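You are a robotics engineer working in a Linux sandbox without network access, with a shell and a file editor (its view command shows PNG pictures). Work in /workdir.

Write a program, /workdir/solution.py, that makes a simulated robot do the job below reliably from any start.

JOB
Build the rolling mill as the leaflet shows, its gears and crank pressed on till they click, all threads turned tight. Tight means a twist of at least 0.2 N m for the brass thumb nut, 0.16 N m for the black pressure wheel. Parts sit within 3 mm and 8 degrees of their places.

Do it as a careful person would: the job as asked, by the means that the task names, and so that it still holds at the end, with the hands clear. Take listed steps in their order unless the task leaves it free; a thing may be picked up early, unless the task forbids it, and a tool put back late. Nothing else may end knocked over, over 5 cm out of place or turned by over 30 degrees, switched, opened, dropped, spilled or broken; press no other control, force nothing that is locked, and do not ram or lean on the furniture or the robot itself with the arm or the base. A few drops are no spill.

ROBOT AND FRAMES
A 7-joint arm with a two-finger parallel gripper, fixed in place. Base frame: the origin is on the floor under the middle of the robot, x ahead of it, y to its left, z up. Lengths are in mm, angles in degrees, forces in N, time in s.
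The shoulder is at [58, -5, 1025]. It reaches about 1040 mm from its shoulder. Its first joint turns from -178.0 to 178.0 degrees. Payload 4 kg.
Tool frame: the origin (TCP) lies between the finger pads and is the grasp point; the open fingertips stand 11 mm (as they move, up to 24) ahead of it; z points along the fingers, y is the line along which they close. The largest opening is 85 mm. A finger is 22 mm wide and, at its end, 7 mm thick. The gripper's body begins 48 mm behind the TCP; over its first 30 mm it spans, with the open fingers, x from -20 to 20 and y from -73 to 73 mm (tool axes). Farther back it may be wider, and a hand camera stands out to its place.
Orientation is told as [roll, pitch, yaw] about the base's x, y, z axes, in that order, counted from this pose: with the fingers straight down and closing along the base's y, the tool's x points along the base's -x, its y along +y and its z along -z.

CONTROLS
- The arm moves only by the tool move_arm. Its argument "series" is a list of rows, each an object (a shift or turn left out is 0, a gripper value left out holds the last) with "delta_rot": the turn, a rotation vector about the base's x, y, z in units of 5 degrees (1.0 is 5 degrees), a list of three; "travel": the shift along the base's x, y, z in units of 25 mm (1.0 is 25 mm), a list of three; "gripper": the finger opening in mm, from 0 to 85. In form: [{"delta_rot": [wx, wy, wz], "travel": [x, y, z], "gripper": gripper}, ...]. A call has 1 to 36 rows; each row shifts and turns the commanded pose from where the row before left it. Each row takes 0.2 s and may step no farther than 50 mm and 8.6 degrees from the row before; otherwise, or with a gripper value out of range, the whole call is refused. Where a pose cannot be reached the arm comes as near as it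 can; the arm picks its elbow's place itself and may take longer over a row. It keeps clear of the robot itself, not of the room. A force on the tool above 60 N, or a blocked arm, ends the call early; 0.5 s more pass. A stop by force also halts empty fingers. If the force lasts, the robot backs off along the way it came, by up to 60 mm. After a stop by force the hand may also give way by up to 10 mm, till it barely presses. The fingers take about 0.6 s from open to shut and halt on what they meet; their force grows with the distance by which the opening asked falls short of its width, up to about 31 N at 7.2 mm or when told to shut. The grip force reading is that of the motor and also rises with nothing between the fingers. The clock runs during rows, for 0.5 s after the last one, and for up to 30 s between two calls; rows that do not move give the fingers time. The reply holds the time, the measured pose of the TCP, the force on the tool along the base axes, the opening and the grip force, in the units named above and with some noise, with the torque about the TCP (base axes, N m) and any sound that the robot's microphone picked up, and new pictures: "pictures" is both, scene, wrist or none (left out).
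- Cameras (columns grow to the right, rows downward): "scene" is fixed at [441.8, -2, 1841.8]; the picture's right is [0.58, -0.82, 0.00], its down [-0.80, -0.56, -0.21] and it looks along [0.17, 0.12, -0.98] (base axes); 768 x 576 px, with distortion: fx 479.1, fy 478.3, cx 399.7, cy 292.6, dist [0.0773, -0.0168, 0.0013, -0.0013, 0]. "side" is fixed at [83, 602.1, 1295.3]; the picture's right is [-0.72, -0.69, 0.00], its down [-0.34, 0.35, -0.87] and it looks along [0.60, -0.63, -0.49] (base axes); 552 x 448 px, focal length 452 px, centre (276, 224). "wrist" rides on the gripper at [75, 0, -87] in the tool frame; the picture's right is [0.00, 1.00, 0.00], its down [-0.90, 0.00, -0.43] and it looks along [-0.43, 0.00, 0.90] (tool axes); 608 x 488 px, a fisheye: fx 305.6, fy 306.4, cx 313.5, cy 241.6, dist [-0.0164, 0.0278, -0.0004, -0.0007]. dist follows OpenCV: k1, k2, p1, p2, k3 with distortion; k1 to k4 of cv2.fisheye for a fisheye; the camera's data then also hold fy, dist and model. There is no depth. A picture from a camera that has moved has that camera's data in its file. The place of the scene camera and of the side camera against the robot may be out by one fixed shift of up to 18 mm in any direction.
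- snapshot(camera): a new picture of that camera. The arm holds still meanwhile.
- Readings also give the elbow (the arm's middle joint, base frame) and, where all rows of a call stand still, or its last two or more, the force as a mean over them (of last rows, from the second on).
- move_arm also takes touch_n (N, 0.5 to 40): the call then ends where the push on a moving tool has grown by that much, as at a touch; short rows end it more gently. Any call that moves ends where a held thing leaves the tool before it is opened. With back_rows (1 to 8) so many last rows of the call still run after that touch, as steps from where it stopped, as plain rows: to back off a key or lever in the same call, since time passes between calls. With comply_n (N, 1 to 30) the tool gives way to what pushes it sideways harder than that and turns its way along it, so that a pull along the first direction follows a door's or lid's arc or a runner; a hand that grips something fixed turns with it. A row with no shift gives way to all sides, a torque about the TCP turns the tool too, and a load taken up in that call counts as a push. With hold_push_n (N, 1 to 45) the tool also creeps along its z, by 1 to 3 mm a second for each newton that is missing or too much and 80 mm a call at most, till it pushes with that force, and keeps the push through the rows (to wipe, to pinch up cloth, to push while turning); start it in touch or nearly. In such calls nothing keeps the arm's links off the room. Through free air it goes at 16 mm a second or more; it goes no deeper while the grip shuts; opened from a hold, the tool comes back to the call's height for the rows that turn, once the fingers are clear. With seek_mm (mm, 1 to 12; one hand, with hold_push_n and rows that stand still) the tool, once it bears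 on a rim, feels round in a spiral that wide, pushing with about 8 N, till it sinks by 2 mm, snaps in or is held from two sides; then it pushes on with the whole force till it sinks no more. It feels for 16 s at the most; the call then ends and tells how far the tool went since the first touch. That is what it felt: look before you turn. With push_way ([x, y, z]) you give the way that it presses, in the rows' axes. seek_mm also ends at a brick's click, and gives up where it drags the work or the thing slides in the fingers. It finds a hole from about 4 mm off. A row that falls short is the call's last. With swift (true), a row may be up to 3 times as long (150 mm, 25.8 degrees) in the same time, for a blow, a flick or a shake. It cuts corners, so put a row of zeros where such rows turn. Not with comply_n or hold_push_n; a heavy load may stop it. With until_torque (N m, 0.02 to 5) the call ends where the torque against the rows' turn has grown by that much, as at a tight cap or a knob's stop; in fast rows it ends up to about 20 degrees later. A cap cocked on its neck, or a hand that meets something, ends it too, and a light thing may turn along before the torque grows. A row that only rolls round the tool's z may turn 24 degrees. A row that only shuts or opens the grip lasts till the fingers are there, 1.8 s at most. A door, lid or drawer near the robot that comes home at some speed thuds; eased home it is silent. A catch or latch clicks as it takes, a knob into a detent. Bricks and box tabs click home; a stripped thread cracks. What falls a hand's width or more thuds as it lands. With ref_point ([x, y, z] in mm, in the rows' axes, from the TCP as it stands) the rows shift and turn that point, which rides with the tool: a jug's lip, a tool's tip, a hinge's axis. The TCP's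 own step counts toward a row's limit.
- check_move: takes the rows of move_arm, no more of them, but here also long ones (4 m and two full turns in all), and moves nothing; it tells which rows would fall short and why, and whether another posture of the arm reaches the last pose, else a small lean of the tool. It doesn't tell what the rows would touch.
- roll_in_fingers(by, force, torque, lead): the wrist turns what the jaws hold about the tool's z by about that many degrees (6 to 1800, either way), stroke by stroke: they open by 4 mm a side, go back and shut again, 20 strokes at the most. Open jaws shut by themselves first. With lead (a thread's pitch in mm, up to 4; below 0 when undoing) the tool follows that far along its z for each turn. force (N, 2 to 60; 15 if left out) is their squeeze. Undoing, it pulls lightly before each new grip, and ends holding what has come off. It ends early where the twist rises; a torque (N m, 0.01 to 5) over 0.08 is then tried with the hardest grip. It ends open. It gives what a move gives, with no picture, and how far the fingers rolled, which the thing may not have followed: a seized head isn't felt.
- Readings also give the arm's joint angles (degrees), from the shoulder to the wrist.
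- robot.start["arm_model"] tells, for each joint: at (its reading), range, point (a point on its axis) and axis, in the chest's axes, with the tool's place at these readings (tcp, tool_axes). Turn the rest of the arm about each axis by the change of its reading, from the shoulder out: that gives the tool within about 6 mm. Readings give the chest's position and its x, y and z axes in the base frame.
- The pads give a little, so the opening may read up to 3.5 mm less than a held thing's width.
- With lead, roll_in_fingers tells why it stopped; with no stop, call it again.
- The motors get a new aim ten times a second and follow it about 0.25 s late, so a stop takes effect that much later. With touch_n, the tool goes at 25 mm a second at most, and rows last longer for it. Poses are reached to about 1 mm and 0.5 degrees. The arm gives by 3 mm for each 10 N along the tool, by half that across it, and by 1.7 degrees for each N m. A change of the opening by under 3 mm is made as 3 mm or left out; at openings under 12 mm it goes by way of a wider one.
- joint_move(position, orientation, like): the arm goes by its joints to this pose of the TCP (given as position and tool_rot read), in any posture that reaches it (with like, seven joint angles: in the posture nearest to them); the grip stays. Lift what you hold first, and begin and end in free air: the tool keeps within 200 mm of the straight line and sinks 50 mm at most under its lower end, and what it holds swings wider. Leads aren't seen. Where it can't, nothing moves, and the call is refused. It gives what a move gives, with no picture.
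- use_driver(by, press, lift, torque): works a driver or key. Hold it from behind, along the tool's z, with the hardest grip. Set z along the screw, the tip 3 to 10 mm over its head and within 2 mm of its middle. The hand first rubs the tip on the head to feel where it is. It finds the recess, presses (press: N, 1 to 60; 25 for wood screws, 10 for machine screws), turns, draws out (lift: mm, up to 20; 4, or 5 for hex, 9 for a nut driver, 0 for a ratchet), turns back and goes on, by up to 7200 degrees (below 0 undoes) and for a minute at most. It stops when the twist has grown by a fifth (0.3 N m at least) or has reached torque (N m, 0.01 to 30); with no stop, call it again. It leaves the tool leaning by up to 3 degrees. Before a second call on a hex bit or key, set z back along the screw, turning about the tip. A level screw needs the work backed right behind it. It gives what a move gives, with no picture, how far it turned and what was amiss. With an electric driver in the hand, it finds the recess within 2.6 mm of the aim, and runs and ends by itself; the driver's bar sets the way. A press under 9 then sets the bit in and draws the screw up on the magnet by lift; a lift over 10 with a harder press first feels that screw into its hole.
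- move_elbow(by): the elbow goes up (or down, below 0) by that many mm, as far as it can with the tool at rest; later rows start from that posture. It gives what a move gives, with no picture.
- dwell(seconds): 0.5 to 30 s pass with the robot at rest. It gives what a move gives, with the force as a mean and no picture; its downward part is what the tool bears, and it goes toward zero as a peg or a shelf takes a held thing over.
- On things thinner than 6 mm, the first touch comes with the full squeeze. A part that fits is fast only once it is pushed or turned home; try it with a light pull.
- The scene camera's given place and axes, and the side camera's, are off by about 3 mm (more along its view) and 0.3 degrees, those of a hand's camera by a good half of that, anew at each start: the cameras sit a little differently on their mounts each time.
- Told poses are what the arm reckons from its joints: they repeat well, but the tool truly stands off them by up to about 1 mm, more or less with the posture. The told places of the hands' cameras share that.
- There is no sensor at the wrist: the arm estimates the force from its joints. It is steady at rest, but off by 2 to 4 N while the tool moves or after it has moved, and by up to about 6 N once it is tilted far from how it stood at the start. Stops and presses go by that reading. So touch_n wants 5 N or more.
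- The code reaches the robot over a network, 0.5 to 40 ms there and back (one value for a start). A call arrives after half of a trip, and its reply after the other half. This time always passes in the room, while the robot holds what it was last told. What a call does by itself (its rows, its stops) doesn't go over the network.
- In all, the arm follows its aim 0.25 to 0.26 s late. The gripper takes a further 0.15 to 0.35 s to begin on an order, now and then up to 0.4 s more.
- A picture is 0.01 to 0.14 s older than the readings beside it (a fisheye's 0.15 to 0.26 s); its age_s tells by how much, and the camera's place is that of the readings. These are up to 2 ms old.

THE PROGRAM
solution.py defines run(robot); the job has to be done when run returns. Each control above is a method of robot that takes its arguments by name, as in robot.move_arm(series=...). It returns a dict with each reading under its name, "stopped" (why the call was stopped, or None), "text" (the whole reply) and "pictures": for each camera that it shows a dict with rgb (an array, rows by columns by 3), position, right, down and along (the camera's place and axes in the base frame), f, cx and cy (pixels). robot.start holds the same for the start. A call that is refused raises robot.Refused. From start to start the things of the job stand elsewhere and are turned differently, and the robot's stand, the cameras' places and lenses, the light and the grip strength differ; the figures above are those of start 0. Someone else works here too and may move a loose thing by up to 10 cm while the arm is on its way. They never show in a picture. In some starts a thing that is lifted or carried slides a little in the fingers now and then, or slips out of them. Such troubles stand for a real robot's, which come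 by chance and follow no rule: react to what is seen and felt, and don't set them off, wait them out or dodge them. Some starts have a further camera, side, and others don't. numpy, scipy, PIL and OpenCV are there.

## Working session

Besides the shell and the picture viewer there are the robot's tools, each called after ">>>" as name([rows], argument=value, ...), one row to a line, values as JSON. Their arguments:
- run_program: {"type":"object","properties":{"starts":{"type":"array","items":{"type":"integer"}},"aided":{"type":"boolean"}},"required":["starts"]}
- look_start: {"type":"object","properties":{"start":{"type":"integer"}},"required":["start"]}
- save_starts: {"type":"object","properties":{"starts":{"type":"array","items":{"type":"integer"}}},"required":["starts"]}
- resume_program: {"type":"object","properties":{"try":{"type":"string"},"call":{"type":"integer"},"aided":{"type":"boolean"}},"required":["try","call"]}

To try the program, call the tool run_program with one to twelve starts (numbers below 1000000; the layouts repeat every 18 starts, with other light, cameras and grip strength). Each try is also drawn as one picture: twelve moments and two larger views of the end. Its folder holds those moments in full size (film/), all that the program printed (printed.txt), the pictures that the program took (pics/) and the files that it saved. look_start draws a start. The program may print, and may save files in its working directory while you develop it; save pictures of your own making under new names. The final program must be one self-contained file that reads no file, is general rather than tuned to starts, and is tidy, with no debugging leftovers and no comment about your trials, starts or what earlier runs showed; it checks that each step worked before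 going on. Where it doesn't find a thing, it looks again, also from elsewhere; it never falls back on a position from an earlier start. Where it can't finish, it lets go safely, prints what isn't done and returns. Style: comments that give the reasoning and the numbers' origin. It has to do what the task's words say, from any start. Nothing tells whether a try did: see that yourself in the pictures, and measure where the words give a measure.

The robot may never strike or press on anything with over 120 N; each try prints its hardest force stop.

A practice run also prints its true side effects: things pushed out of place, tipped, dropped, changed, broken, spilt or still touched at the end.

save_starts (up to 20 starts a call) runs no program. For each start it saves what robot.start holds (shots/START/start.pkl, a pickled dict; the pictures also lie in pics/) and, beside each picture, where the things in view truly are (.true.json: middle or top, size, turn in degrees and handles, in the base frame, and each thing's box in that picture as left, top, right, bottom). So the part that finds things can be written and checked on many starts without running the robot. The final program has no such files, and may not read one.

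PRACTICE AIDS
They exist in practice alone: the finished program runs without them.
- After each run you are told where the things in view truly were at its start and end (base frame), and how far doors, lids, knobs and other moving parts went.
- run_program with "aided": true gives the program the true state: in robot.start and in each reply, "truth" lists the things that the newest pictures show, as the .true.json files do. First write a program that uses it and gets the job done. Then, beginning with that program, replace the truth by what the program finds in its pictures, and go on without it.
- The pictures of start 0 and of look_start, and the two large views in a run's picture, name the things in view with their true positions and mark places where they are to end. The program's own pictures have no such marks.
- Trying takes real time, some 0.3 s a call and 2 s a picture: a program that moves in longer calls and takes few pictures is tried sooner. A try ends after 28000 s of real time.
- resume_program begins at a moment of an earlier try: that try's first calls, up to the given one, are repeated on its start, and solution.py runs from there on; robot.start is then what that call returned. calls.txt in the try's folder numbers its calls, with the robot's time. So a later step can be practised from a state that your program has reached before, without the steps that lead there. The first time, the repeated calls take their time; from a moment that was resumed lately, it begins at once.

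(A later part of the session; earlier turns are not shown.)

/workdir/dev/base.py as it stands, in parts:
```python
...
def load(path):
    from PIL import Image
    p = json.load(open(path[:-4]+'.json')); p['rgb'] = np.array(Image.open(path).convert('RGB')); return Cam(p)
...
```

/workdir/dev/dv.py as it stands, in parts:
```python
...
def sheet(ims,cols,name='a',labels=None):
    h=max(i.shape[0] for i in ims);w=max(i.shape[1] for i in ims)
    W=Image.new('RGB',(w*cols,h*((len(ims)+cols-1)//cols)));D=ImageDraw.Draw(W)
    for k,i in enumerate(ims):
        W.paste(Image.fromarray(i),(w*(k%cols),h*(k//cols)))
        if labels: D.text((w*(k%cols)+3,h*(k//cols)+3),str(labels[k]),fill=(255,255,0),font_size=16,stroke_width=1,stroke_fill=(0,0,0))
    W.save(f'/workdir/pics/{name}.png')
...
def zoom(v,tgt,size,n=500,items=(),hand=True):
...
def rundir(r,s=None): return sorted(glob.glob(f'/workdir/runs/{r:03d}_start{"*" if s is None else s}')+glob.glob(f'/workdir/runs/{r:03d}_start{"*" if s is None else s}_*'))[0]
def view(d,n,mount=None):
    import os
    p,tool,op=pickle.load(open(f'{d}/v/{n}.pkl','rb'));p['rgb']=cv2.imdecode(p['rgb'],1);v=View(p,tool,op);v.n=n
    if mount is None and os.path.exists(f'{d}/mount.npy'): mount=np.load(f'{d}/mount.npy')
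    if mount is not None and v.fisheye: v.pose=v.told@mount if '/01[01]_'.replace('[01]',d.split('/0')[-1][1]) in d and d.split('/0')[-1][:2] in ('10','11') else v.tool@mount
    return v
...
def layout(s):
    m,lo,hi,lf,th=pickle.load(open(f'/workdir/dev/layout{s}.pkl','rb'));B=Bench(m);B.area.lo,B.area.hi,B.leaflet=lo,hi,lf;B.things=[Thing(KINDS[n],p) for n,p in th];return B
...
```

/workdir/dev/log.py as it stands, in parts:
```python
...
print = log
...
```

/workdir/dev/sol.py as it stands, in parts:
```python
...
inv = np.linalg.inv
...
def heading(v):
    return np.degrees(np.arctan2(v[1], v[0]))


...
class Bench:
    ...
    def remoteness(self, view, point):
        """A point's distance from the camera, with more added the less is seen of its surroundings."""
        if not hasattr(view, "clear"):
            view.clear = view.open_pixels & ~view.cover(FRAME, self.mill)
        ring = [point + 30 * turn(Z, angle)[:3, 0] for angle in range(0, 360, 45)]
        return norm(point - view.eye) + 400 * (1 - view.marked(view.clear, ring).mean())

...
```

```bash
cd /workdir; cat src/65_steps.py src/70_builder.py dev/log.py dev/ck.py dev/m.py dev/e5.py dev/e6.py dev/dv.py dev/tp.py dev/t.py
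```

```text
# ---------------------------------------------------------------- the leaflet's steps

LOWER_AXIS, UPPER_AXIS, PLATE_TOP = SILL + 19, SILL + 19 + 34.5, TOP + 8.5
STEPS = (
    [(LOWER, shift(s * SLOT, 0, SILL)) for s in SIDES]
    + [(LONG, shift(0, 0, LOWER_AXIS))]
    + [(SPACER, shift(s * SLOT, 0, LOWER_AXIS)) for s in SIDES]
    + [(SHORT, shift(0, 0, UPPER_AXIS))]
    + [(UPPER, shift(s * SLOT, 0, UPPER_AXIS)) for s in SIDES]
    + [(TABLE, shift(0, s * PEG, PEDESTAL)) for s in SIDES]
    + [(PLATE, shift(0, 0, TOP))]
    + [(NUT, shift(s * SLOT, s * STUD, PLATE_TOP)) for s in SIDES]
    + [(WHEEL, shift(s * SLOT, 0, PLATE_TOP - 11.6)) for s in SIDES]
    + [(TEE, shift(0, 0, TOP + 18.2)),
       (BRASS_GEAR, shift(61.2, 0, LOWER_AXIS)), (BLACK_GEAR, shift(61.2, 0, UPPER_AXIS)),
       (CRANK, shift(68.5, 0, LOWER_AXIS) @ turn(Y, 90))])


def release_pose(kind, seat):
    """Where a part is let go. The slots are too narrow for the fingers, so a block is put in as
    far as it stands out of them and slides down the rest."""
    depth = {LOWER: 7.5, UPPER: 7.5, SPACER: 17}.get(kind)
    return seat if depth is None else at(seat, [seat[0, 3], 0, TOP - depth])


def fitting(kind, grip):
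    """What a grip costs as the one that puts a part in; threads are turned about the tool's z."""
    if kind in (NUT, WHEEL):
        return 0 if grip.pose[2, 2] < -0.999 and abs(grip.pose[0, 3]) < 0.1 and grip.width < 30 else np.inf
    return 0


# ---------------------------------------------------------------- the work

LEVEL_FIT = [4, 4, 0, 0, 0, 6]      # a thing on the table can only shift and turn in its plane
WIDE = (7, 5, 4, 3, 2, 1.5, 1.5)    # search widths in pixels for a pose that may be 3 mm out


class Builder:
    def __init__(self, robot):
        self.robot, self.arm = robot, Arm(robot)
        self.bench = self.planner = None
        self.held = self.grip = self.in_hand = None

    # ---- looking

    def spot_mill(self, picture):
        """The frame's rough pose in the scene camera's picture, and how well it matches."""
        view = View(picture)
        _, red, yellow = tint(2 * np.log(view.image)).transpose(2, 0, 1)
        green = cv2.morphologyEx(((red < -0.18) & (yellow > 0.03)).astype(np.uint8), cv2.MORPH_CLOSE, np.ones((3, 3)))
        _, _, stats, centres = cv2.connectedComponentsWithStats(green)
        found = []
        for k in np.argsort(-stats[1:, cv2.CC_STAT_AREA])[:3] + 1:
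            # The search begins at a usual table's height, 750 mm, and the fit corrects it.
            foot = view.on_level(centres[k], 800) - 50 * Z
            poses = search(view, FRAME, [shift(foot) @ turn(Z, yaw) for yaw in range(0, 180, 10)], 70, view.open_pixels)
            found += [fit_pose([view], FRAME, pose, [10, 10, 10, 0, 0, 5]) for pose in poses[:4]]
        pose, score = max(found, key=lambda entry: entry[1], default=(np.eye(4), 0))
        # The frame looks the same from both sides; its front is the side that the robot stands on.
        return pose @ turn(Z, 180 * (apply(inv(pose), self.arm.shoulder)[1] > 0)), score

    def get_bearings(self):
        """Finds the frame, and from views all round it how the camera sits on the hand."""
        arm = self.arm
        mill, score = self.spot_mill(self.robot.start["pictures"]["scene"])
        toward = unit((arm.shoulder - mill[:3, 3]) * [1, 1, 0])
        arm.unwind(mill[:3, 3] + 110 * toward + 340 * Z)
        views = [arm.look(arm.stance(mill[:3, 3] + 60 * toward + 300 * Z))]
        poses = search(views[0], FRAME, [shift(0, 0, z) @ mill for z in range(-40, 41, 10)], 30, views[0].open_pixels)
        mill, score = max((fit_pose(views, FRAME, pose, [10, 10, 10, 0, 0, 3], reaches=WIDE) for pose in poses[:3]),
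                          key=lambda entry: entry[1])
        for spin in (100, 0, -100):
            pose = arm.stance(mill[:3, 3] + 190 * Z, 0, spin) @ shift(-20, 0, 0)
            views.append(arm.look(*arm.sweep(arm.aim, pose)))
        self.bench = Bench(mill)
        self.planner = Planner(arm, self.bench)
        views += [self.look_at(apply(mill, [x, y, 0]), 340) for x, y in
                  ((-210, 70), (-210, -110), (0, -130), (190, -110), (370, -110), (370, 120), (190, 100), (0, 100))]
        mount = arm.mount
        terms = [(view, visible_edges(view, FRAME, mill),
                  lambda x, tool=view.tool: inv(tool @ nudge(mount, x[6:])) @ nudge(mill, x[:6])) for view in views]
        x, score = fit_edges(terms, [10, 10, 10, 0, 0, 3, 3, 3, 3, 0.3, 0.3, 0.3], WIDE)
        print('mount', x, score)
        arm.mount = nudge(mount, x[6:])
        self.bench = self.planner.bench = bench = Bench(nudge(mill, x[:6]))
        for view in views:
            view.pose = view.tool @ arm.mount
        bench.map_table(views)
        bench.take_stock(views)
        bench.find_block(views)
        print('mill', bench.mill[:3, 3], 'missing', [k.name for k in bench.missing()])

    def look_at(self, point, distance):
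        """A picture of a point from as steeply above it as the arm can reach."""
        arm = self.arm
        for lean in range(5, 75, 5):
            pose = arm.stance(point, lean) @ shift(-arm.mount[:3, 3] - distance * unit([-0.1, 0, 1]))
            pose[2, 3] = max(pose[2, 3], self.bench.level + 215)
            if arm.strain(pose) < 1.5:
                break
        return arm.look(*self.way_to(arm.within_reach(pose)), grip=None if self.held else 85)

    # ---- moving

    def clearance(self, pose, enough):
        shapes = [(hand_shape(self.arm.opening), pose)]
        if self.held:
            shapes.append((self.held.shape, pose @ self.in_hand))
        else:
            shapes.append((hand_shape(85), pose))
        return min(min(self.planner.room(shape, place, self.held, enough=enough),
                       apply(place, shape.points)[:, 2].min() - self.bench.level) for shape, place in shapes)

    def way_to(self, pose):
        """Poses up, across and down to a pose, no higher than it takes to clear everything."""
        arm = self.arm
        ends = arm.aim, pose
        needed = min([15] + [self.clearance(end, 15) for end in ends]) - 0.5
        for height in self.bench.level + np.arange(40, 300, 20):
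            up, over = (at(end, [*end[:2, 3], max(height, end[2, 3])]) for end in ends)
            way = [arm.within_reach(step) for step in [up] + arm.sweep(up, over)]
            if all(self.clearance(between(a, b, part), 15) >= needed
                   for a, b in zip(way, way[1:]) for part in (0.5, 1)):
                break
        print('  way h', round(height - self.bench.level), 'need', round(needed, 1))
        return way + [pose]

    # ---- taking and putting down

    def pick(self, thing, grip, pose):
        """Takes the thing, whose pose is given in the turn that suits the grip."""
        arm, bench = self.arm, self.bench
        tool = pose @ grip.pose
        opening, _ = self.planner.opening(tool, grip.width, thing, TAKING)
        # Seen from straight above, its place does not depend on the table's exact height.
        above = shift(0, 0, 60) @ tool
        aside = (thing.middle - apply(above, arm.mount[:3, 3])) * [1, 1, 0]
        stands = [arm.within_reach(shift(part * aside + rise * Z) @ above) for part in (1, 0.5, 0) for rise in (0, 30)]
        stand = max(stands, key=lambda p: round(self.clearance(p, 10)))
        view = arm.look(*self.way_to(stand), grip=opening)
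        seen, score = fit_pose([view], thing.shape, pose, LEVEL_FIT, bench.solids(thing), WIDE)
        print('seen', seen[:3, 3] - pose[:3, 3], turn_between(pose, seen)[2:], round(score, 2), bench.overlap(view, thing.kind, seen, bench.unexplained(view, thing)))
        thing.pose, tool = seen, seen @ grip.pose
        top = apply(seen, thing.shape.points)[:, 2].max()
        near = shift(0, 0, top + 6 - apply(tool, hand_shape(opening).corners)[:, 2].min()) @ tool
        arm.go(arm.within_reach(shift(0, 0, 60) @ tool), near, rest=2)
        arm.go(tool, rest=1, touch_n=8)
        self.in_hand = inv(arm.pose) @ seen
        arm.go(grip=0, rest=1)
        print('grip', arm.opening - grip.width)
        self.held, self.grip = thing, grip

    def check_hand(self, view):
        """Brings the held part's pose in the hand up to date from a picture."""
        before = self.in_hand
        terms = [(view, visible_edges(view, self.held.shape, view.tool @ before, self.bench.solids(self.held)),
                  lambda x: inv(self.arm.mount) @ nudge(before, x))]
        x, score = fit_edges(terms, [2, 2, 2, 0.5, 2, 0.5], WIDE)
        ray = unit(apply(before, self.held.shape.middle) - self.arm.mount[:3, 3])
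        d = apply(nudge(before, x), self.held.shape.middle) - apply(before, self.held.shape.middle)
        print('hand', x, 'ray %.2f perp %.2f y %.2f' % (d @ ray, d @ np.cross(Y, ray), d[1]), round(score, 2))
        return x, d, ray

    def aim_at(self, target, back):
        """Brings the part to just before its place in the mill (mill axes), sights the two
        together, and returns the tool's pose that puts it there."""
        arm, bench = self.arm, self.bench
        hover = bench.mill @ shift(back) @ target @ inv(self.in_hand)
        view = arm.look(*self.way_to(arm.within_reach(shift(0, 0, 25) @ hover)), hover)
        mill, score = fit_pose([view], FRAME, bench.mill, [1, 1, 1, 0, 0, 0.3],
                               bench.solids(self.held) + [(self.held.shape, view.tool @ self.in_hand)], WIDE)
        print('frame', (inv(bench.mill) @ mill)[:3, 3], turn_between(bench.mill, mill)[2:], round(score, 2))
        x, d, ray = self.check_hand(view)
        perp = np.cross(Y, ray)
        gain = np.array([0.3, 0, 0.8]) ** 2 * perp
        self.in_hand = shift(d[1] * Y + gain * (d @ perp) / (gain @ perp + 0.15 ** 2)) @ self.in_hand
        self.seen_mill = mill
        return mill @ target @ inv(self.in_hand)

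# ======== dev logging ========
import pickle, time, sys, builtins, traceback, os
np.set_printoptions(precision=2, suppress=True, linewidth=170)
cv2.setNumThreads(1)
_LOG = open('log.txt', 'w', buffering=1)
def log(*a): builtins.print(*a, file=_LOG)
print = log
_STD = ('t','position','tool_rot','wrist_force','torque','opening','gripper_force','joint angles','elbow','chest position','chest axes',"joints allow a turn about the tool's z of",'mean force')
class Logged:
    def __init__(s, r): s.r = r; s.start = r.start; s.Refused = r.Refused; s.n = 0; s.t0 = time.time()
    def __getattr__(s, name):
        f = getattr(s.r, name)
        def g(**k):
            r = f(**k); s.n += 1
            a = {x: (len(y) if x == 'series' else np.round(y, 2).tolist() if not isinstance(y, (str,bool)) else y) for x, y in k.items()}
            if 'series' in k and 'gripper' in k['series'][0]: a['g'] = round(k['series'][0]['gripper'], 1)
            a = ' '.join(f'{x}={y}' for x, y in a.items()).replace('series=', 'n').replace('pictures=wrist','pic')
            if 'position' in r:
                ex = ' | '.join(l for l in r['text'].split('\n') if l.split(':')[0] not in _STD)
                log(f"  #{s.n+s.n0} t{r['t']:.0f} {name[:4]} {a} p{r['position']} F{np.round(r.get('mean force', r['wrist_force']),1).tolist()} T{r['torque']} o{r['opening']} g{r['gripper_force']} j{np.round(r['joint angles']).astype(int)[2:].tolist()}".replace(', ', ' '), ex)
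            elif name != 'snapshot': log(f'  #{s.n} {name}', r['text'][:300])
            return r
        return g
os.makedirs('v', exist_ok=True)
_VN = [0]
_vinit = View.__init__
def _vi(self, picture, tool=None, opening=None):
    _vinit(self, picture, tool, opening); _VN[0] += 1; self.n = _VN[0]
    p = dict(picture); p['rgb'] = cv2.imencode('.png', self.rgb)[1]
    pickle.dump((p, tool, opening), open(f'v/{self.n}.pkl', 'wb')); log(f'  view {self.n}')
View.__init__ = _vi

# ======== dev checkpoints ========
def save_ck(b, name):
    B = b.bench; n = b.robot.n + b.robot.n0
    pickle.dump(dict(mount=b.arm.mount, mill=B.mill, lo=B.area.lo, hi=B.area.hi, leaflet=B.leaflet, wood=B.wood, stands=[(s.lo, s.hi, p) for s, p in B.stands],
        things=[(t.kind.name, t.pose, t.loose) for t in B.things], held=B.things.index(b.held) if b.held else None, in_hand=b.in_hand,
        grip=b.grip and (b.grip.pose, b.grip.width), seen_mill=getattr(b, 'seen_mill', None), aim=b.arm.aim), open(f'ck{n}.pkl', 'wb'))
    np.save('mount.npy', b.arm.mount); log(f'== ck {n} {name} real {time.time()-b.robot.t0:.0f}s')
def load_ck(b, d, n):
    import glob
    c = pickle.load(open(glob.glob(f'/workdir/runs/{d:03d}_*/ck{n}.pkl')[0] if isinstance(d, int) else f'/workdir/runs/{d}/ck{n}.pkl', 'rb')); K = {k.name: k for k in PARTS + (BLOCK,)}
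    b.arm.mount = c['mount']; B = b.bench = Bench(c['mill']); b.planner = Planner(b.arm, B); b.robot.n0 = n
    B.area.lo, B.area.hi, B.leaflet, B.wood = c['lo'], c['hi'], c['leaflet'], c['wood']
    B.stands = [(Shape([Box(*zip(lo, hi))], step=4), p) for lo, hi, p in c['stands']]
    for name, pose, loose in c['things']:
        B.things.append(Thing(K[name], pose)); B.things[-1].loose = loose
    b.held = None if c['held'] is None else B.things[c['held']]; b.in_hand = c['in_hand']; b.seen_mill = c['seen_mill']
    b.grip = c['grip'] and Grip(*c['grip'], 0); np.save('mount.npy', b.arm.mount); b.arm.aim = c['aim']
Logged.n0 = 0

def fetch(b, kind, seat):
    R = [(b.planner.route(t, [b.bench.mill @ release_pose(kind, seat)], lambda g: fitting(kind, g), []), t) for t in b.bench.things if t.kind is kind and t.loose]
    (c, g, pose, to, final), t = min([r for r in R if r[0]], key=lambda r: r[0][0]); log(kind.name, c, final, g.width, g.pose[:3, 3], g.pose[:3, 2])
    b.pick(t, g, pose); b.arm.go(b.arm.within_reach(shift(0, 0, 30) @ b.arm.aim), pace=15)
    return inv(b.bench.mill) @ to
def where(b, target): 
    p = inv(b.seen_mill) @ b.arm.pose @ b.in_hand; log('   off', p[:3, 3] - target[:3, 3], turn_between(target, p))
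def leave(b, seat, up=40 * Z):
    b.arm.go(grip=b.grip.width + 6, rest=2); b.held.pose = b.bench.mill @ seat; b.held.loose = False; b.held = None
    return b.arm.look(shift(b.bench.mill[:3, :3] @ up) @ b.arm.aim, pace=15)
def run(robot):
    robot=Logged(robot); a=Arm(robot)
    v=View(robot.start['pictures']['scene'])
    L=np.log(v.image)*2; green=(L[...,1]-np.maximum(L[...,0]+0.1,L[...,2]))>0.08
    green=cv2.morphologyEx(green.astype(np.uint8),cv2.MORPH_CLOSE,np.ones((3,3)))
    n,lab,st,cen=cv2.connectedComponentsWithStats(green);res=[]
    for k in np.argsort(-st[1:,4])[:2]+1:
        c=v.on_level(cen[k],800)-50*Z
        res+=[fit_pose([v],FRAME,p,[10,10,10,0,0,5],reaches=(3,2,1.5)) for p in search(v,FRAME,[shift(c)@turn(Z,y) for y in range(0,180,10)],70)[:4]]
    F,sc=max(res,key=lambda r:r[1])
    if apply(inv(F),a.shoulder)[1]>0: F=F@turn(Z,180)
    log('F',F[:3,3],heading(F[:3,0]),sc); np.save('F.npy',F)
    def travel(p,h=1000):
        up=at(a.aim,[*a.aim[:2,3],max(h,a.aim[2,3])]); over=at(p,[*p[:2,3],max(h,p[2,3])])
        r=a.move(up,*a.sweep(up,over),p,rest=4,pictures='wrist')
        w=View(a.reply['pictures']['wrist'],a.pose,a.opening); D=inv(a.pose)@w.told; log('cam',D[:3,3],D[:3,2],np.round(a.posture(p)),r)
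    mid=F[:3,3]+unit((a.shoulder-F[:3,3])*[1,1,0])*110; mid[2]=1090
    p=a.stance(mid)
    # unwind the wrist first
    j7=a.reply['joint angles'][6]
    q=at(a.aim,[*a.aim[:2,3],1090]); 
    a.move(*[q@turn(Z,j7*k/6*.8) for k in range(7)])  # tool z is down
    travel(p)
    if abs(a.reply['joint angles'][2])>25:
        a.read(robot.joint_move(position=p[:3,3].tolist(),orientation=Rotation.from_matrix((p@FINGERS_DOWN)[:3,:3]).as_euler('xyz',degrees=True).tolist(),like=[a.facing(mid),15,0,85,0,80,0])); a.lose_aim()
    def peek(t,lean,spin,dist,off=5):
        for k in range(12):
            p=a.stance(t,lean+5*k,spin); p=p@shift(-np.array([75,0,-87])-dist*np.array([-np.sin(np.radians(off)),0,np.cos(np.radians(off))]))
            if a.strain(p)<1 and p[2,3]>925: travel(p,930); return
        log('no',t)
    F[2,3]=740
    for l,s in ((0,0),(0,110),(0,-110),(45,0)): peek(apply(F,[0,0,80]),l,s,240,15)
    for u,w in ((-200,90),(-200,-110),(0,-130),(190,-110),(350,-110),(350,90),(190,90),(0,110)): peek(apply(F,[u,w,0]),10,0,350 if u<300 else 400)
def run(robot):
    robot=Logged(robot); b=Builder(robot); a=b.arm; load_ck(b,12,107)
    t=[t for t in b.bench.things if t.kind is NUT][0]
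    for (spot,c),op in zip(b.planner.spots(t)[1:5:1],(0,44,20,20)):
        p=a.stance(spot+(tip_reach(op)+5)*Z)
        v=a.look(*b.way_to(p),grip=op); log('truth',len(a.reply.get('truth',[])))
        pickle.dump(a.reply.get('truth'),open(f'truth{v.n}.pkl','wb'))
        a.move(shift(0,0,-12)@p,touch_n=6,pace=2); log('level',a.place[2]-tip_reach(a.opening))
        a.move(rest=3); log('level',a.place[2]-tip_reach(a.opening))
        a.go(shift(0,0,20)@p)
    r=robot.snapshot(camera='scene'); pickle.dump(r.get('truth'),open(f'truthS.pkl','wb')); log(str(r.get('truth'))[:1500])
import pickle,glob
from sol import *
from PIL import Image, ImageDraw
from scipy.spatial import cKDTree
np.set_printoptions(precision=2, suppress=True, linewidth=170)
CAMT=np.eye(4);CAMT[:3,:3]=np.array([[0,1,0],unit([-.9031,0,-.4296]),unit([-.4296,0,.9031])]).T;CAMT[:3,3]=[75,0,-87]
def sheet(ims,cols,name='a',labels=None):
    h=max(i.shape[0] for i in ims);w=max(i.shape[1] for i in ims)
    W=Image.new('RGB',(w*cols,h*((len(ims)+cols-1)//cols)));D=ImageDraw.Draw(W)
    for k,i in enumerate(ims):
        W.paste(Image.fromarray(i),(w*(k%cols),h*(k//cols)))
        if labels: D.text((w*(k%cols)+3,h*(k//cols)+3),str(labels[k]),fill=(255,255,0),font_size=16,stroke_width=1,stroke_fill=(0,0,0))
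    W.save(f'/workdir/pics/{name}.png')
def oldviews(d):
    out={}
    for k,p in pickle.load(open(f'/workdir/runs/{d}/views.pkl','rb')).items():
        v=View(p)
        if v.fisheye: v.tool=v.told@inv(CAMT); v.opening=p['tool'][2] if 'tool' in p else 85.
        out[k]=v
    return out
def zoom(v,tgt,size,n=500,items=(),hand=True):
    d=np.asarray(tgt,float)-v.eye; L=norm(d); d/=L
    r=np.cross(d,Z)
    if norm(r)<0.2: r=-v.pose[:3,0]; r=r-d*(r@d)
    r=unit(r); dn=np.cross(d,r); g=(np.arange(n)-(n-1)/2)*size/n
    m=v.project(tgt+g[None,:,None]*r+g[:,None,None]*dn).astype(np.float32)
    im=cv2.remap(v.rgb,m,None,cv2.INTER_CUBIC)
    im=(255*np.clip(im*(235/np.percentile(im,99.5))/255,0,1)**0.7).astype(np.uint8)
    for k,(sh,po) in enumerate(items):
        q=apply(po,visible_edges(v,sh,po,[o for j,o in enumerate(items) if j!=k])[:,:3])-v.eye
        for p in np.c_[q@r,q@dn]/(q@d)[:,None]*L*n/size+(n-1)/2:
            cv2.circle(im,tuple(int(round(c*16)) for c in p),14,[(255,0,0),(0,0,255),(255,0,255),(0,255,255)][k%4],-1,cv2.LINE_AA,4)
    return im
def fit_dims(views,build,dims,poses,spread,fixed=(),mount=None,iters=(3,2,1.5,1.5),hand=True,others=()):
    """views: list of (view, instance index). fits dims + poses (+ camera mount)"""
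    dims=dict(dims);names=[k for k in dims if k not in fixed];free=np.flatnonzero(spread);poses=list(poses)
    N=len(names)+len(free)*len(poses)+(6 if mount is not None else 0)
    for reach in iters:
        sh=build(**dims);per=[build(**{**dims,k:dims[k]+.02}) for k in names];J=[];r=[];w=[]
        for v,i in views:
            if mount is not None: v.pose=v.told@nudge(np.eye(4),mount)
            po=poses[i];rows=visible_edges(v,sh,po,others);L=inv(v.pose)@po
            if len(rows)<8: continue
            px,nn=edge_pixels(v,rows,L);m,ww=nearest_edges(v,px,nn,reach);j=np.zeros((len(m),N));eye=apply(inv(po),v.eye)
            for k,s in enumerate(per):
                R2=np.vstack([s.edges]+[e for q in s.solids for e in q.outline(eye,s.step)])
                idx=cKDTree(R2*[1,1,1,5,5,5]).query(rows*[1,1,1,5,5,5])[1];d=R2[idx,:3]-rows[:,:3];d-=rows[:,3:]*(d*rows[:,3:]).sum(1)[:,None]
                d[norm(d)>.07]=0
                j[:,k]=((v.lens(apply(L,rows[:,:3]+d))-px)*nn).sum(1)/.02
            for k,f in enumerate(free):
                j[:,len(names)+i*len(free)+k]=((v.lens(apply(inv(v.pose)@nudge(po,np.eye(6)[f]*.01),rows[:,:3]))-px)*nn).sum(1)/.01
            if mount is not None:
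                for f in range(6): j[:,N-6+f]=((v.lens(apply(inv(v.told@nudge(np.eye(4),mount+np.eye(6)[f]*.01))@po,rows[:,:3]))-px)*nn).sum(1)/.01
            J.append(j);r.append(m);w.append(ww)
        J=np.vstack(J);r=np.hstack(r);w=np.hstack(w);s=np.zeros(N)
        for _ in range(6):
            W=w/(1+((r-J@s)/(.35*reach))**2);H=J.T@(W[:,None]*J)+np.eye(N)*.5;s=np.linalg.solve(H,J.T@(W*r))
        for k,nm in enumerate(names): dims[nm]+=s[k]
        for i in range(len(poses)):
            x=np.zeros(6);x[free]=s[len(names)+i*len(free):][:len(free)];poses[i]=nudge(poses[i],x)
        if mount is not None: mount=mount+s[-6:]
    sd=np.sqrt(np.diag(inv(H)))
    print(', '.join(f'{k}={dims[k]:.2f}'+(f'(±{sd[i]:.1f})' if sd[i]>.15 else '') for i,k in enumerate(names)),'| score %.2f'%np.mean(w*(np.abs(r-J@s)<1)),'rms %.2f'%np.sqrt(np.average((r-J@s)**2,weights=W)))
    for p in poses: print('  pose',p[:3,3],'yaw %.2f'%heading(p[:3,0]),p[:3,2])
    if mount is not None: print('  mount',mount)
    return dims,poses,mount
def rundir(r,s=None): return sorted(glob.glob(f'/workdir/runs/{r:03d}_start{"*" if s is None else s}')+glob.glob(f'/workdir/runs/{r:03d}_start{"*" if s is None else s}_*'))[0]
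def view(d,n,mount=None):
    import os
    p,tool,op=pickle.load(open(f'{d}/v/{n}.pkl','rb'));p['rgb']=cv2.imdecode(p['rgb'],1);v=View(p,tool,op);v.n=n
    if mount is None and os.path.exists(f'{d}/mount.npy'): mount=np.load(f'{d}/mount.npy')
    if mount is not None and v.fisheye: v.pose=v.told@mount if '/01[01]_'.replace('[01]',d.split('/0')[-1][1]) in d and d.split('/0')[-1][:2] in ('10','11') else v.tool@mount
    return v
def defaults(f):
    import inspect
    return {k:float(p.default) for k,p in inspect.signature(f).parameters.items()}
def sdir(s): return rundir(10 if s<6 else 11,s)
def ortho(B,vs,sc=1.25,lab=True):
    g=np.stack(np.meshgrid(np.arange(-400,600,sc),np.arange(380,-280,-sc),8),-1)[:,:,0];P=apply(B.mill,g);out=np.zeros(g.shape,np.uint8);best=np.full(g.shape[:2],1e9)
    for v in vs:
        px=v.project(P).astype(np.float32);ok=cv2.remap((v.open_pixels&~v.cover(FRAME,B.mill)).astype(np.uint8),px,None,0)>0
        d=np.where(ok,norm(P-v.eye),1e9);m=d<best;best[m]=d[m];out[m]=cv2.remap(v.rgb,px,None,1)[m]
    f=lambda p:((apply(inv(B.mill),p)[...,:2]-[-400,380])*[1,-1]/sc).astype(int)
    for t in B.things:
        for q in f(apply(t.pose,t.shape.points[::3])): cv2.circle(out,tuple(q.tolist()),0,(0,255,255))
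        cv2.putText(out,t.kind.name[:5],tuple((f(t.middle)+[-15,-16]).tolist()),0,.38,(255,255,255),1,16)
    lo,hi=B.area.lo,B.area.hi;cv2.polylines(out,[f(apply(B.mill,[[lo[0],lo[1],0],[hi[0],lo[1],0],[hi[0],hi[1],0],[lo[0],hi[1],0]]))],1,(255,0,0));cv2.polylines(out,[f(apply(B.leaflet,[[-210,0,0],[210,0,0]]))],0,(255,0,0),2)
    return out
KINDS={k.name:k for k in PARTS+(BLOCK,)}
def layout(s):
    m,lo,hi,lf,th=pickle.load(open(f'/workdir/dev/layout{s}.pkl','rb'));B=Bench(m);B.area.lo,B.area.hi,B.leaflet=lo,hi,lf;B.things=[Thing(KINDS[n],p) for n,p in th];return B
def sviews(s): d=sdir(s);return [view(d,n) for n in range(3,len(glob.glob(d+'/v/*'))+1)]
class FakeRobot:
    def __init__(s,n=0): s.start=pickle.load(open(f'/workdir/shots/{n}/start.pkl','rb'))
from dv import *
import sys,time
t0=time.time();print([len(grips(k)) for k in PARTS],time.time()-t0)
for s in eval(sys.argv[1]):
    B=layout(s);A=Arm(FakeRobot(s));P=Planner(A,B);out=[]
    for t in B.things:
        if t.kind is SHORT and t.pose[:3,0]@B.mill[:3,0]<0: t.pose=t.pose@turn(Z,180)
    for kind,seat in STEPS:
        t0=time.time();R=[]
        for t in B.things:
            if t.kind is kind and t.loose:
                r=P.route(t,[B.mill@release_pose(kind,seat)],lambda g:fitting(kind,g),[]);R.append((r[0] if r else 99,t,P.chain if r else [],P.n))
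        c,t,ch,n=min(R,key=lambda r:r[0]);t.pose=B.mill@seat;t.loose=False
        if c>6.5 or time.time()-t0>3: out.append(f'{kind.name[:5]} {c:.1f}'+str([int(round(angle_between(-Z,p[:3,2]))) for p,g in ch]).replace(' ','')+(f'{time.time()-t0:.0f}s' if time.time()-t0>3 else ''))
    print(s,' '.join(out),flush=True)
from dv import *
import sys,time
cv2.setNumThreads(1)
for s in range(int(sys.argv[1]),18,2):
    t0=time.time();d=sdir(s);vs=[view(d,n) for n in range(3,len(glob.glob(d+'/v/*'))+1)];B=Bench(np.load(d+'/F2.npy'))
    B.map_table(vs);B.take_stock(vs);B.find_block(vs);L=inv(B.mill)@B.leaflet
    w=sorted([t for t in B.things if t.kind is not BLOCK],key=lambda t:t.score);m=min(w,key=lambda t:t.score-t.alt)
    print(s,B.area.lo[:2],B.area.hi[:2],L[:2,3].round(),round(heading(L[:3,0])),'MISS',[k.name for k in B.missing()],[(t.kind.name[:5],round(float(t.score),2)) for t in w[:2]+B.things[-1:]],m.kind.name[:5],'%.2f'%(m.score-m.alt),'%.0fs'%(time.time()-t0))
    Image.fromarray(ortho(B,vs)).save(f'/tmp/o{s}.png')
    pickle.dump((B.mill,B.area.lo,B.area.hi,B.leaflet,[(t.kind.name,t.pose) for t in B.things]),open(f'/workdir/dev/layout{s}.pkl','wb'))
```

```bash
cd /workdir; python -c "
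import pickle
t=pickle.load(open('runs/013_start14/truthS.pkl','rb'))
for x in t: print(x)
"; ls runs | tail -30; ls pics; ls runs/012_start14
```

```text
{'name': 'bronze bearing', 'centre': [577.0, 173.0, 784.0], 'size': [15.0, 29.0, 20.0], 'yaw': -45.0, 'tilt': 0, 'foot_top_z': [774.0, 794.0]}
{'name': 'black spacer block', 'centre': [517.0, 233.0, 811.0], 'size': [15.0, 29.0, 35.0], 'yaw': -44.0, 'tilt': 0, 'foot_top_z': [794.0, 829.0]}
{'name': 'bronze bearing', 'centre': [577.0, 174.0, 839.0], 'size': [15.0, 29.0, 20.0], 'yaw': -45.0, 'tilt': 180, 'foot_top_z': [829.0, 849.0]}
{'name': 'steel feed table', 'centre': [809.0, 55.0, 745.0], 'size': [44.0, 44.0, 10.0], 'yaw': 44.0, 'tilt': 0, 'foot_top_z': [740.0, 750.0]}
{'name': 'bronze bearing', 'centre': [517.0, 233.0, 784.0], 'size': [15.0, 29.0, 20.0], 'yaw': -45.0, 'tilt': 0, 'foot_top_z': [774.0, 794.0]}
{'name': 'black spacer block', 'centre': [577.0, 174.0, 811.0], 'size': [15.0, 29.0, 35.0], 'yaw': 135.0, 'tilt': 0, 'foot_top_z': [794.0, 829.0]}
{'name': 'bronze bearing', 'centre': [517.0, 233.0, 839.0], 'size': [15.0, 29.0, 20.0], 'yaw': -44.0, 'tilt': 180, 'foot_top_z': [829.0, 849.0]}
{'name': 'steel feed table', 'centre': [515.0, 172.0, 806.0], 'size': [44.0, 44.0, 10.0], 'yaw': -45.0, 'tilt': 0, 'foot_top_z': [801.0, 811.0]}
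{'name': 'long steel roll', 'centre': [558.0, 191.0, 794.0], 'size': [34.0, 34.0, 140.0], 'yaw': 45.0, 'tilt': 90, 'foot_top_z': [776.0, 812.0]}
{'name': 'short steel roll', 'centre': [551.0, 199.0, 829.0], 'size': [34.0, 34.0, 122.0], 'yaw': -134.0, 'tilt': 90, 'foot_top_z': [811.0, 846.0]}
{'name': 'green mill bridge', 'centre': [715.0, 143.0, 758.0], 'size': [106.0, 88.0, 36.0], 'yaw': -49.0, 'tilt': 0, 'foot_top_z': [740.0, 776.0]}
{'name': 'silver handle wheel', 'centre': [687.0, -120.0, 759.0], 'size': [52.0, 47.0, 39.0], 'yaw': 68.0, 'tilt': 0, 'foot_top_z': [740.0, 779.0]}
{'name': 'brass thumb nut', 'centre': [287.0, 280.0, 748.0], 'size': [25.0, 25.0, 16.0], 'yaw': 89.0, 'tilt': 0, 'foot_top_z': [740.0, 756.0]}
{'name': 'brass thumb nut', 'centre': [527.0, 359.0, 748.0], 'size': [25.0, 25.0, 16.0], 'yaw': 31.0, 'tilt': 0, 'foot_top_z': [740.0, 756.0]}
{'name': 'black pressure wheel', 'centre': [551.0, 82.0, 762.0], 'size': [35.0, 35.0, 44.0], 'yaw': -161.0, 'tilt': 0, 'foot_top_z': [740.0, 784.0]}
{'name': 'black pressure wheel', 'centre': [562.0, -37.0, 762.0], 'size': [35.0, 35.0, 44.0], 'yaw': -88.0, 'tilt': 0, 'foot_top_z': [740.0, 784.0]}
007_start1
007_start10
007_start11
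007_start13
007_start17
007_start9
008_start12
008_start16
009_start12
009_start16
010_start0
010_start1
010_start2
010_start3
010_start4
010_start5
011_start10
011_start11
011_start12
011_start13
011_start14
011_start15
011_start16
011_start17
011_start6
011_start7
011_start8
011_start9
012_start14
013_start14
a.png
all0.png
all1.png
all2.png
b.png
l1.png
l2.png
l3.png
calls.txt
ck104.pkl
ck107.pkl
ck15.pkl
ck22.pkl
ck27.pkl
ck34.pkl
ck37.pkl
ck44.pkl
ck47.pkl
ck54.pkl
ck57.pkl
ck64.pkl
ck67.pkl
ck74.pkl
ck77.pkl
ck84.pkl
ck87.pkl
ck94.pkl
ck97.pkl
film
film.png
log.txt
mount.npy
pics
printed.txt
solution.py
v
```

```bash
cd /workdir; tail -c 2500 runs/012_start14/solution.py; echo; cut -c1-230 runs/012_start14/log.txt | sed -n '25,75p'
```

```text
rt glob
    c = pickle.load(open(glob.glob(f'/workdir/runs/{d:03d}_*/ck{n}.pkl')[0] if isinstance(d, int) else f'/workdir/runs/{d}/ck{n}.pkl', 'rb')); K = {k.name: k for k in PARTS + (BLOCK,)}
    b.arm.mount = c['mount']; B = b.bench = Bench(c['mill']); b.planner = Planner(b.arm, B); b.robot.n0 = n
    B.area.lo, B.area.hi, B.leaflet, B.wood = c['lo'], c['hi'], c['leaflet'], c['wood']
    B.stands = [(Shape([Box(*zip(lo, hi))], step=4), p) for lo, hi, p in c['stands']]
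    for name, pose, loose in c['things']:
        B.things.append(Thing(K[name], pose)); B.things[-1].loose = loose
    b.held = None if c['held'] is None else B.things[c['held']]; b.in_hand = c['in_hand']; b.seen_mill = c['seen_mill']
    b.grip = c['grip'] and Grip(*c['grip'], 0); np.save('mount.npy', b.arm.mount); b.arm.aim = c['aim']
Logged.n0 = 0

def fetch(b, kind, seat):
    R = [(b.planner.route(t, [b.bench.mill @ release_pose(kind, seat)], lambda g: fitting(kind, g), []), t) for t in b.bench.things if t.kind is kind and t.loose]
    (c, g, pose, to, final), t = min([r for r in R if r[0]], key=lambda r: r[0][0]); log(kind.name, c, final, g.width, g.pose[:3, 3], g.pose[:3, 2])
    b.pick(t, g, pose); b.arm.go(b.arm.within_reach(shift(0, 0, 30) @ b.arm.aim), pace=15)
    return inv(b.bench.mill) @ to
def where(b, target): 
    p = inv(b.seen_mill) @ b.arm.pose @ b.in_hand; log('   off', p[:3, 3] - target[:3, 3], turn_between(target, p))
def leave(b, seat, up=40 * Z):
    b.arm.go(grip=b.grip.width + 6, rest=2); b.held.pose = b.bench.mill @ seat; b.held.loose = False; b.held = None
    return b.arm.look(shift(b.bench.mill[:3, :3] @ up) @ b.arm.aim, pace=15)
def run(robot):
    robot=Logged(robot); b=Builder(robot); a=b.arm
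    b.get_bearings()
    for i,(kind,seat) in enumerate(STEPS[:11]):
        save_ck(b,f'{i} {kind.name}')
        target=fetch(b,kind,seat)
        back={LOWER:12,UPPER:12,SPACER:21.5,LONG:TOP-LOWER_AXIS+11,SHORT:TOP-UPPER_AXIS+11,TABLE:15,PLATE:29}[kind]*Z
        tool=b.aim_at(target,back)
        a.go(shift(back-2*Z)@tool,rest=2); where(b,target); save_ck(b,'hover')
        r=a.move(tool,touch_n=7,rest=2,picture=True); where(b,target); View(a.reply['pictures']['wrist'],a.pose,a.opening)
        if a.place[2]-tool[2,3]>3:
            a.move(rest=4,hold_push_n=8,seek_mm=3); where(b,target)
            a.move(at(a.aim,[*a.aim[:2,3],tool[2,3]]),touch_n=7,rest=2); where(b,target)
            if a.place[2]-tool[2,3]>3: return
        leave(b,seat)
    save_ck(b,'end')

  view 10
  way h 40 need 14.5
  #12 t38 move n9 pic g=85.0 p[668.7 -122.9 986.2] F[-0.2 -0.0 3.5] T[0.04 -0.08 -0.03] o85.1 g0.1 j[20 56 -14 78 8] 
  view 11
  way h 40 need 14.5
  #13 t41 move n10 pic g=85.0 p[788.4 24.7 972.0] F[0.6 -0.9 -0.2] T[0.29 0.12 0.07] o85.1 g0.0 j[18 40 -16 74 6] 
  view 12
  way h 40 need 14.5
  #14 t43 move n9 pic g=85.0 p[689.7 128.5 986.6] F[0.2 -0.2 1.2] T[0.15 -0.06 0.11] o85.1 g0.0 j[17 49 -12 81 6] 
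  view 13
  way h 40 need 14.5
  #15 t46 move n9 pic g=85.0 p[560.8 247.4 986.8] F[-1.1 1.3 0.8] T[-0.23 -0.13 0.06] o85.1 g0.1 j[12 73 -8 70 6] 
  view 14
mount [-0.12 -1.03  1.32  0.    0.   -0.04 -0.68  0.47 -1.57 -0.06  0.01 -0.  ] 0.6835141777992249
mill [546.25 203.39 740.92] missing []
== ck 15 0 lower bearing real 62s
lower bearing 5.0862914096059155 True 14.8 [ 0.    0.   33.97] [ 0.  0. -1.]
  way h 40 need 14.5
  #16 t60 move n12 pic g=30.8 p[358.9 87.7 835.9] F[-0.9 0.2 -0.8] T[-0.05 -0.18 0.16] o31.1 g0.1 j[14 129 -10 31 12] 
  view 15
seen [0.05 0.12 0.  ] [0.52] 0.74 0.9992927864214993
  #17 t61 move n6 p[430.3 109.8 790.2] F[0.9 -0.9 -1.1] T[0.26 0.17 0.08] o31.1 g0.0 j[11 117 -12 30 13] 
  #18 t63 move n2 touch_n=8 p[429.9 109.4 775.3] F[-0.6 -0.2 0.1] T[0.06 -0.16 0.17] o31.1 g0.2 j[11 118 -14 27 15] 
  #19 t64 move n2 g=0.0 p[429.9 109.4 775.4] F[-0.6 -0.1 0.1] T[0.08 -0.18 0.16] o15.1 g40.7 j[11 118 -14 27 15] 
grip 0.29999999999999893
  #20 t65 move n3 p[430.0 109.7 805.7] F[2.0 -0.6 2.2] T[0.2 0.29 0.07] o15.1 g40.8 j[12 117 -12 32 14] 
  way h 200 need 14.5
  #21 t68 move n13 pic p[517.4 232.2 891.8] F[-0.6 -0.7 0.2] T[0.11 -0.21 0.03] o15.1 g40.9 j[8 86 -6 58 23] 
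  view 16
frame [ 0.19 -0.19  0.11] [-0.19] 0.73
hand [ 0.98  0.44 -2.54 -0.05 -1.1   0.05] ray -2.77 perp -0.42 y 0.43 0.88
  #22 t70 move n3 p[517.1 233.3 888.7] F[-1.2 -0.7 1.0] T[0.14 -0.27 0.12] o15.1 g40.7 j[8 86 -6 58 22] 
   off [-0.16  0.59  9.82] [0.1  0.1  0.09]
== ck 22 hover real 88s
  #23 t71 move n3 pic touch_n=7 p[517.8 233.5 887.1] F[-1.4 0.1 2.5] T[0.02 -0.31 0.11] o15.1 g40.7 j[8 87 -6 57 23] stopped in row 2: the force on the tool changed by as much as was asked; the commanded pose now lies on the row's
   off [0.2  1.53 8.22] [0.6  0.1  0.19]
  view 17
  #24 t77 move n5 hold_push_n=8 seek_mm=3 p[515.1 233.0 875.0] F[-0.9 -0.6 7.4] T[0.3 -0.19 0.09] o15.1 g41.3 j[8 88 -5 55 22] the tool went since the first touch: [-2.5, -0.4, -12.0] | stopped in row 5: it sank and bears again, o
   off [-1.06 -0.8  -3.88] [ 0.5  -0.4   0.09]
  #25 t78 move n3 touch_n=7 p[515.2 232.9 875.1] F[0.2 -1.2 -2.8] T[-0.19 0.17 0.05] o15.1 g40.7 j[8 88 -5 55 22] stopped in row 3: the force on the tool changed by as much as was asked; the commanded pose now lies on the row's li
   off [-0.91 -0.86 -3.78] [ 0.4  -0.4   0.09]
  #26 t80 move n3 g=20.8 p[515.2 232.9 875.1] F[0.6 0.9 0.6] T[-0.2 0.19 0.03] o20.4 g0.0 j[8 88 -5 55 22] 
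  #27 t82 move n6 pic p[515.5 232.5 915.4] F[-0.8 -0.4 -0.6] T[0.19 -0.17 -0.06] o20.4 g0.1 j[8 85 -5 61 22] 
  view 18
== ck 27 1 lower bearing real 105s
lower bearing 5.4175605542403575 True 14.8 [-0.   -2.   34.89] [ 0.    0.09 -1.  ]
  way h 180 need 14.5
  #28 t85 move n13 pic g=30.8 p[217.7 179.9 835.7] F[0.2 -0.6 -0.2] T[0.15 -0.02 0.12] o30.5 g0.1 j[6 137 -6 31 -13] 
  view 19
seen [ 0.27 -0.29  0.  ] [0.66] 0.74 0.9600694444444444
  #29 t87 move n6 p[293.4 216.6 789.9] F[2.0 -0.8 1.8] T[0.09 0.33 0.12] o30.5 g0.1 j[5 125 -7 29 -7] 
```

View /workdir/pics/l3.png

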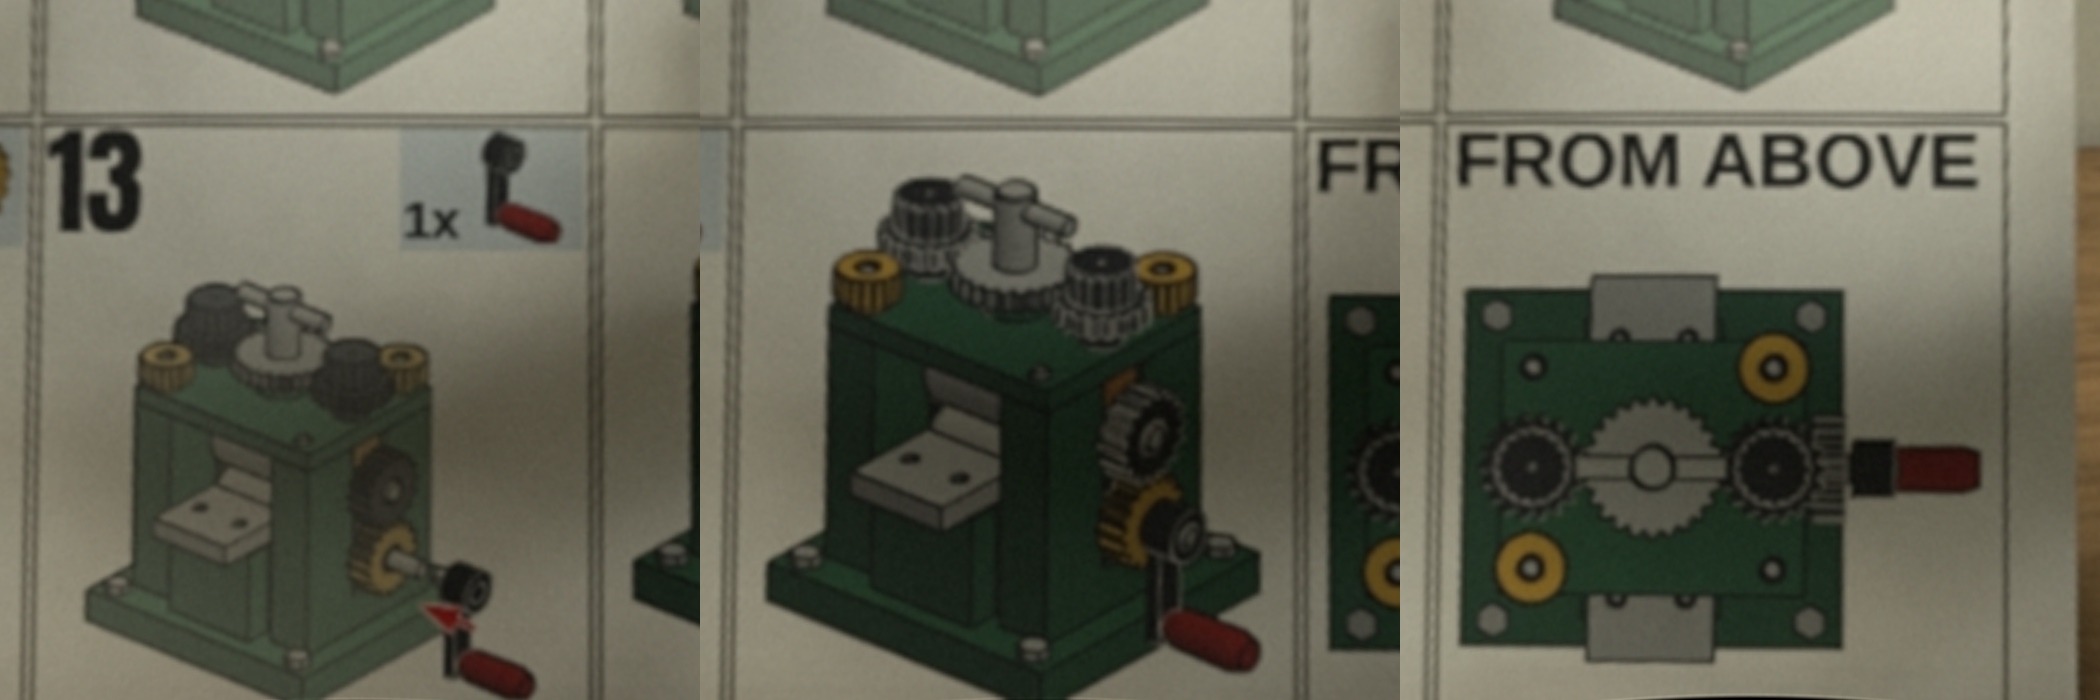

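View /workdir/runs/013_start14/film.png

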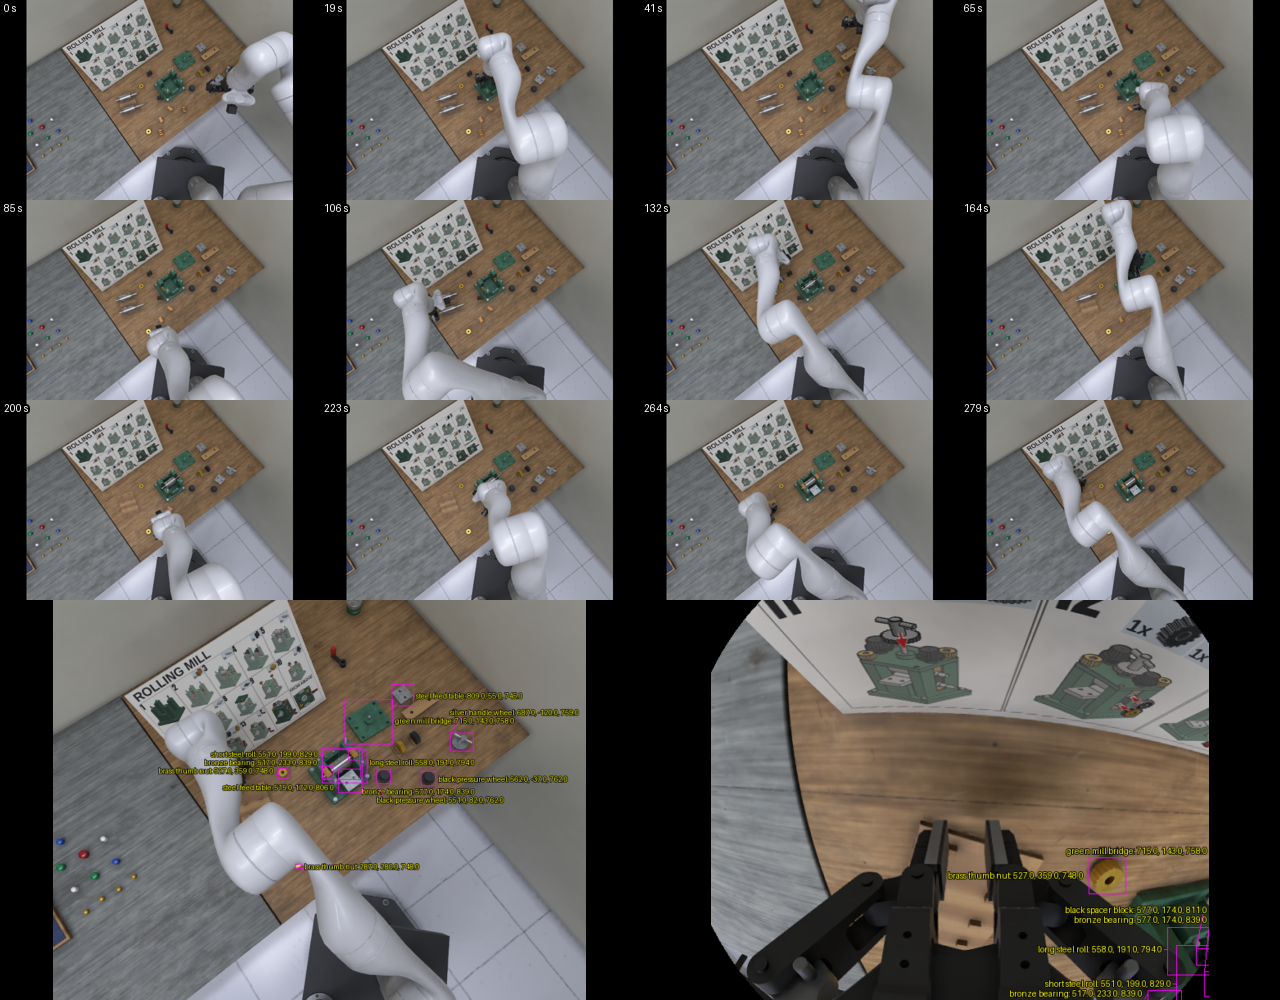

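```bash
cd /workdir/dev; cat > q.py <<'E'
from dv import *
B=layout(14);d=rundir(13);import os;print(os.listdir(d+'/v'))
T={t.kind.name:t for t in B.things}
for t in B.things: print(t.kind.name,(inv(B.mill)@t.pose)[:3,3],round(heading((inv(B.mill)@t.pose)[:3,0])))
d12=rundir(12)
vs=[view(d12,n) for n in range(3,len(os.listdir(d12+'/v'))+1)]+[view(d,n) for n in range(2,len(os.listdir(d+'/v'))+1)]
ims=[];lab=[]
for nm,sz in (('long roller',170),('brass gear',110)):
    p=T[nm].pose[:3,3]
    for v in sorted(vs,key=lambda v:B.remoteness(v,p))[:4]:
        ims.append(zoom(v,p-10*Z,sz,450));lab.append(v.n)
sheet(ims,4,'a',lab)
E
python q.py
```

```text
['2.pkl', '4.pkl', '1.pkl', '5.pkl', '3.pkl']
steel table [ 249.9  -132.36    0.  ] 105
steel table [289.98  81.21   0.  ] 89
top plate [162.05  76.31   0.  ] 176
thumb nut [-237.99 -129.05    0.  ] 45
upper bearing [-74.51 -99.97   0.  ] -160
lower bearing [ -15.78 -148.39    0.  ] 153
thumb nut [-124.34   96.35    0.  ] 42
crank [212.74 264.23   0.  ] 100
lower bearing [-189.02 -171.28    0.  ] 162
upper bearing [-149.6  -118.49    0.  ] 172
brass gear [180.38 -43.49  22.  ] 176
short roller [-230.69   93.53   21.5 ] -16
spacer [-83.93 -19.26   0.  ] 59
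spacer [-45.78 128.51   0.  ] 92
centre gear [ 328.42 -128.72    0.  ] 108
long roller [-250.3    26.31   21.5 ] -16
pressure wheel [ 88.24 -82.75   0.  ] 52
black gear [229.87 -46.28  22.  ] 176
pressure wheel [ 180.85 -159.74    0.  ] 49
wooden block [304.8   20.27   0.  ] 0
```

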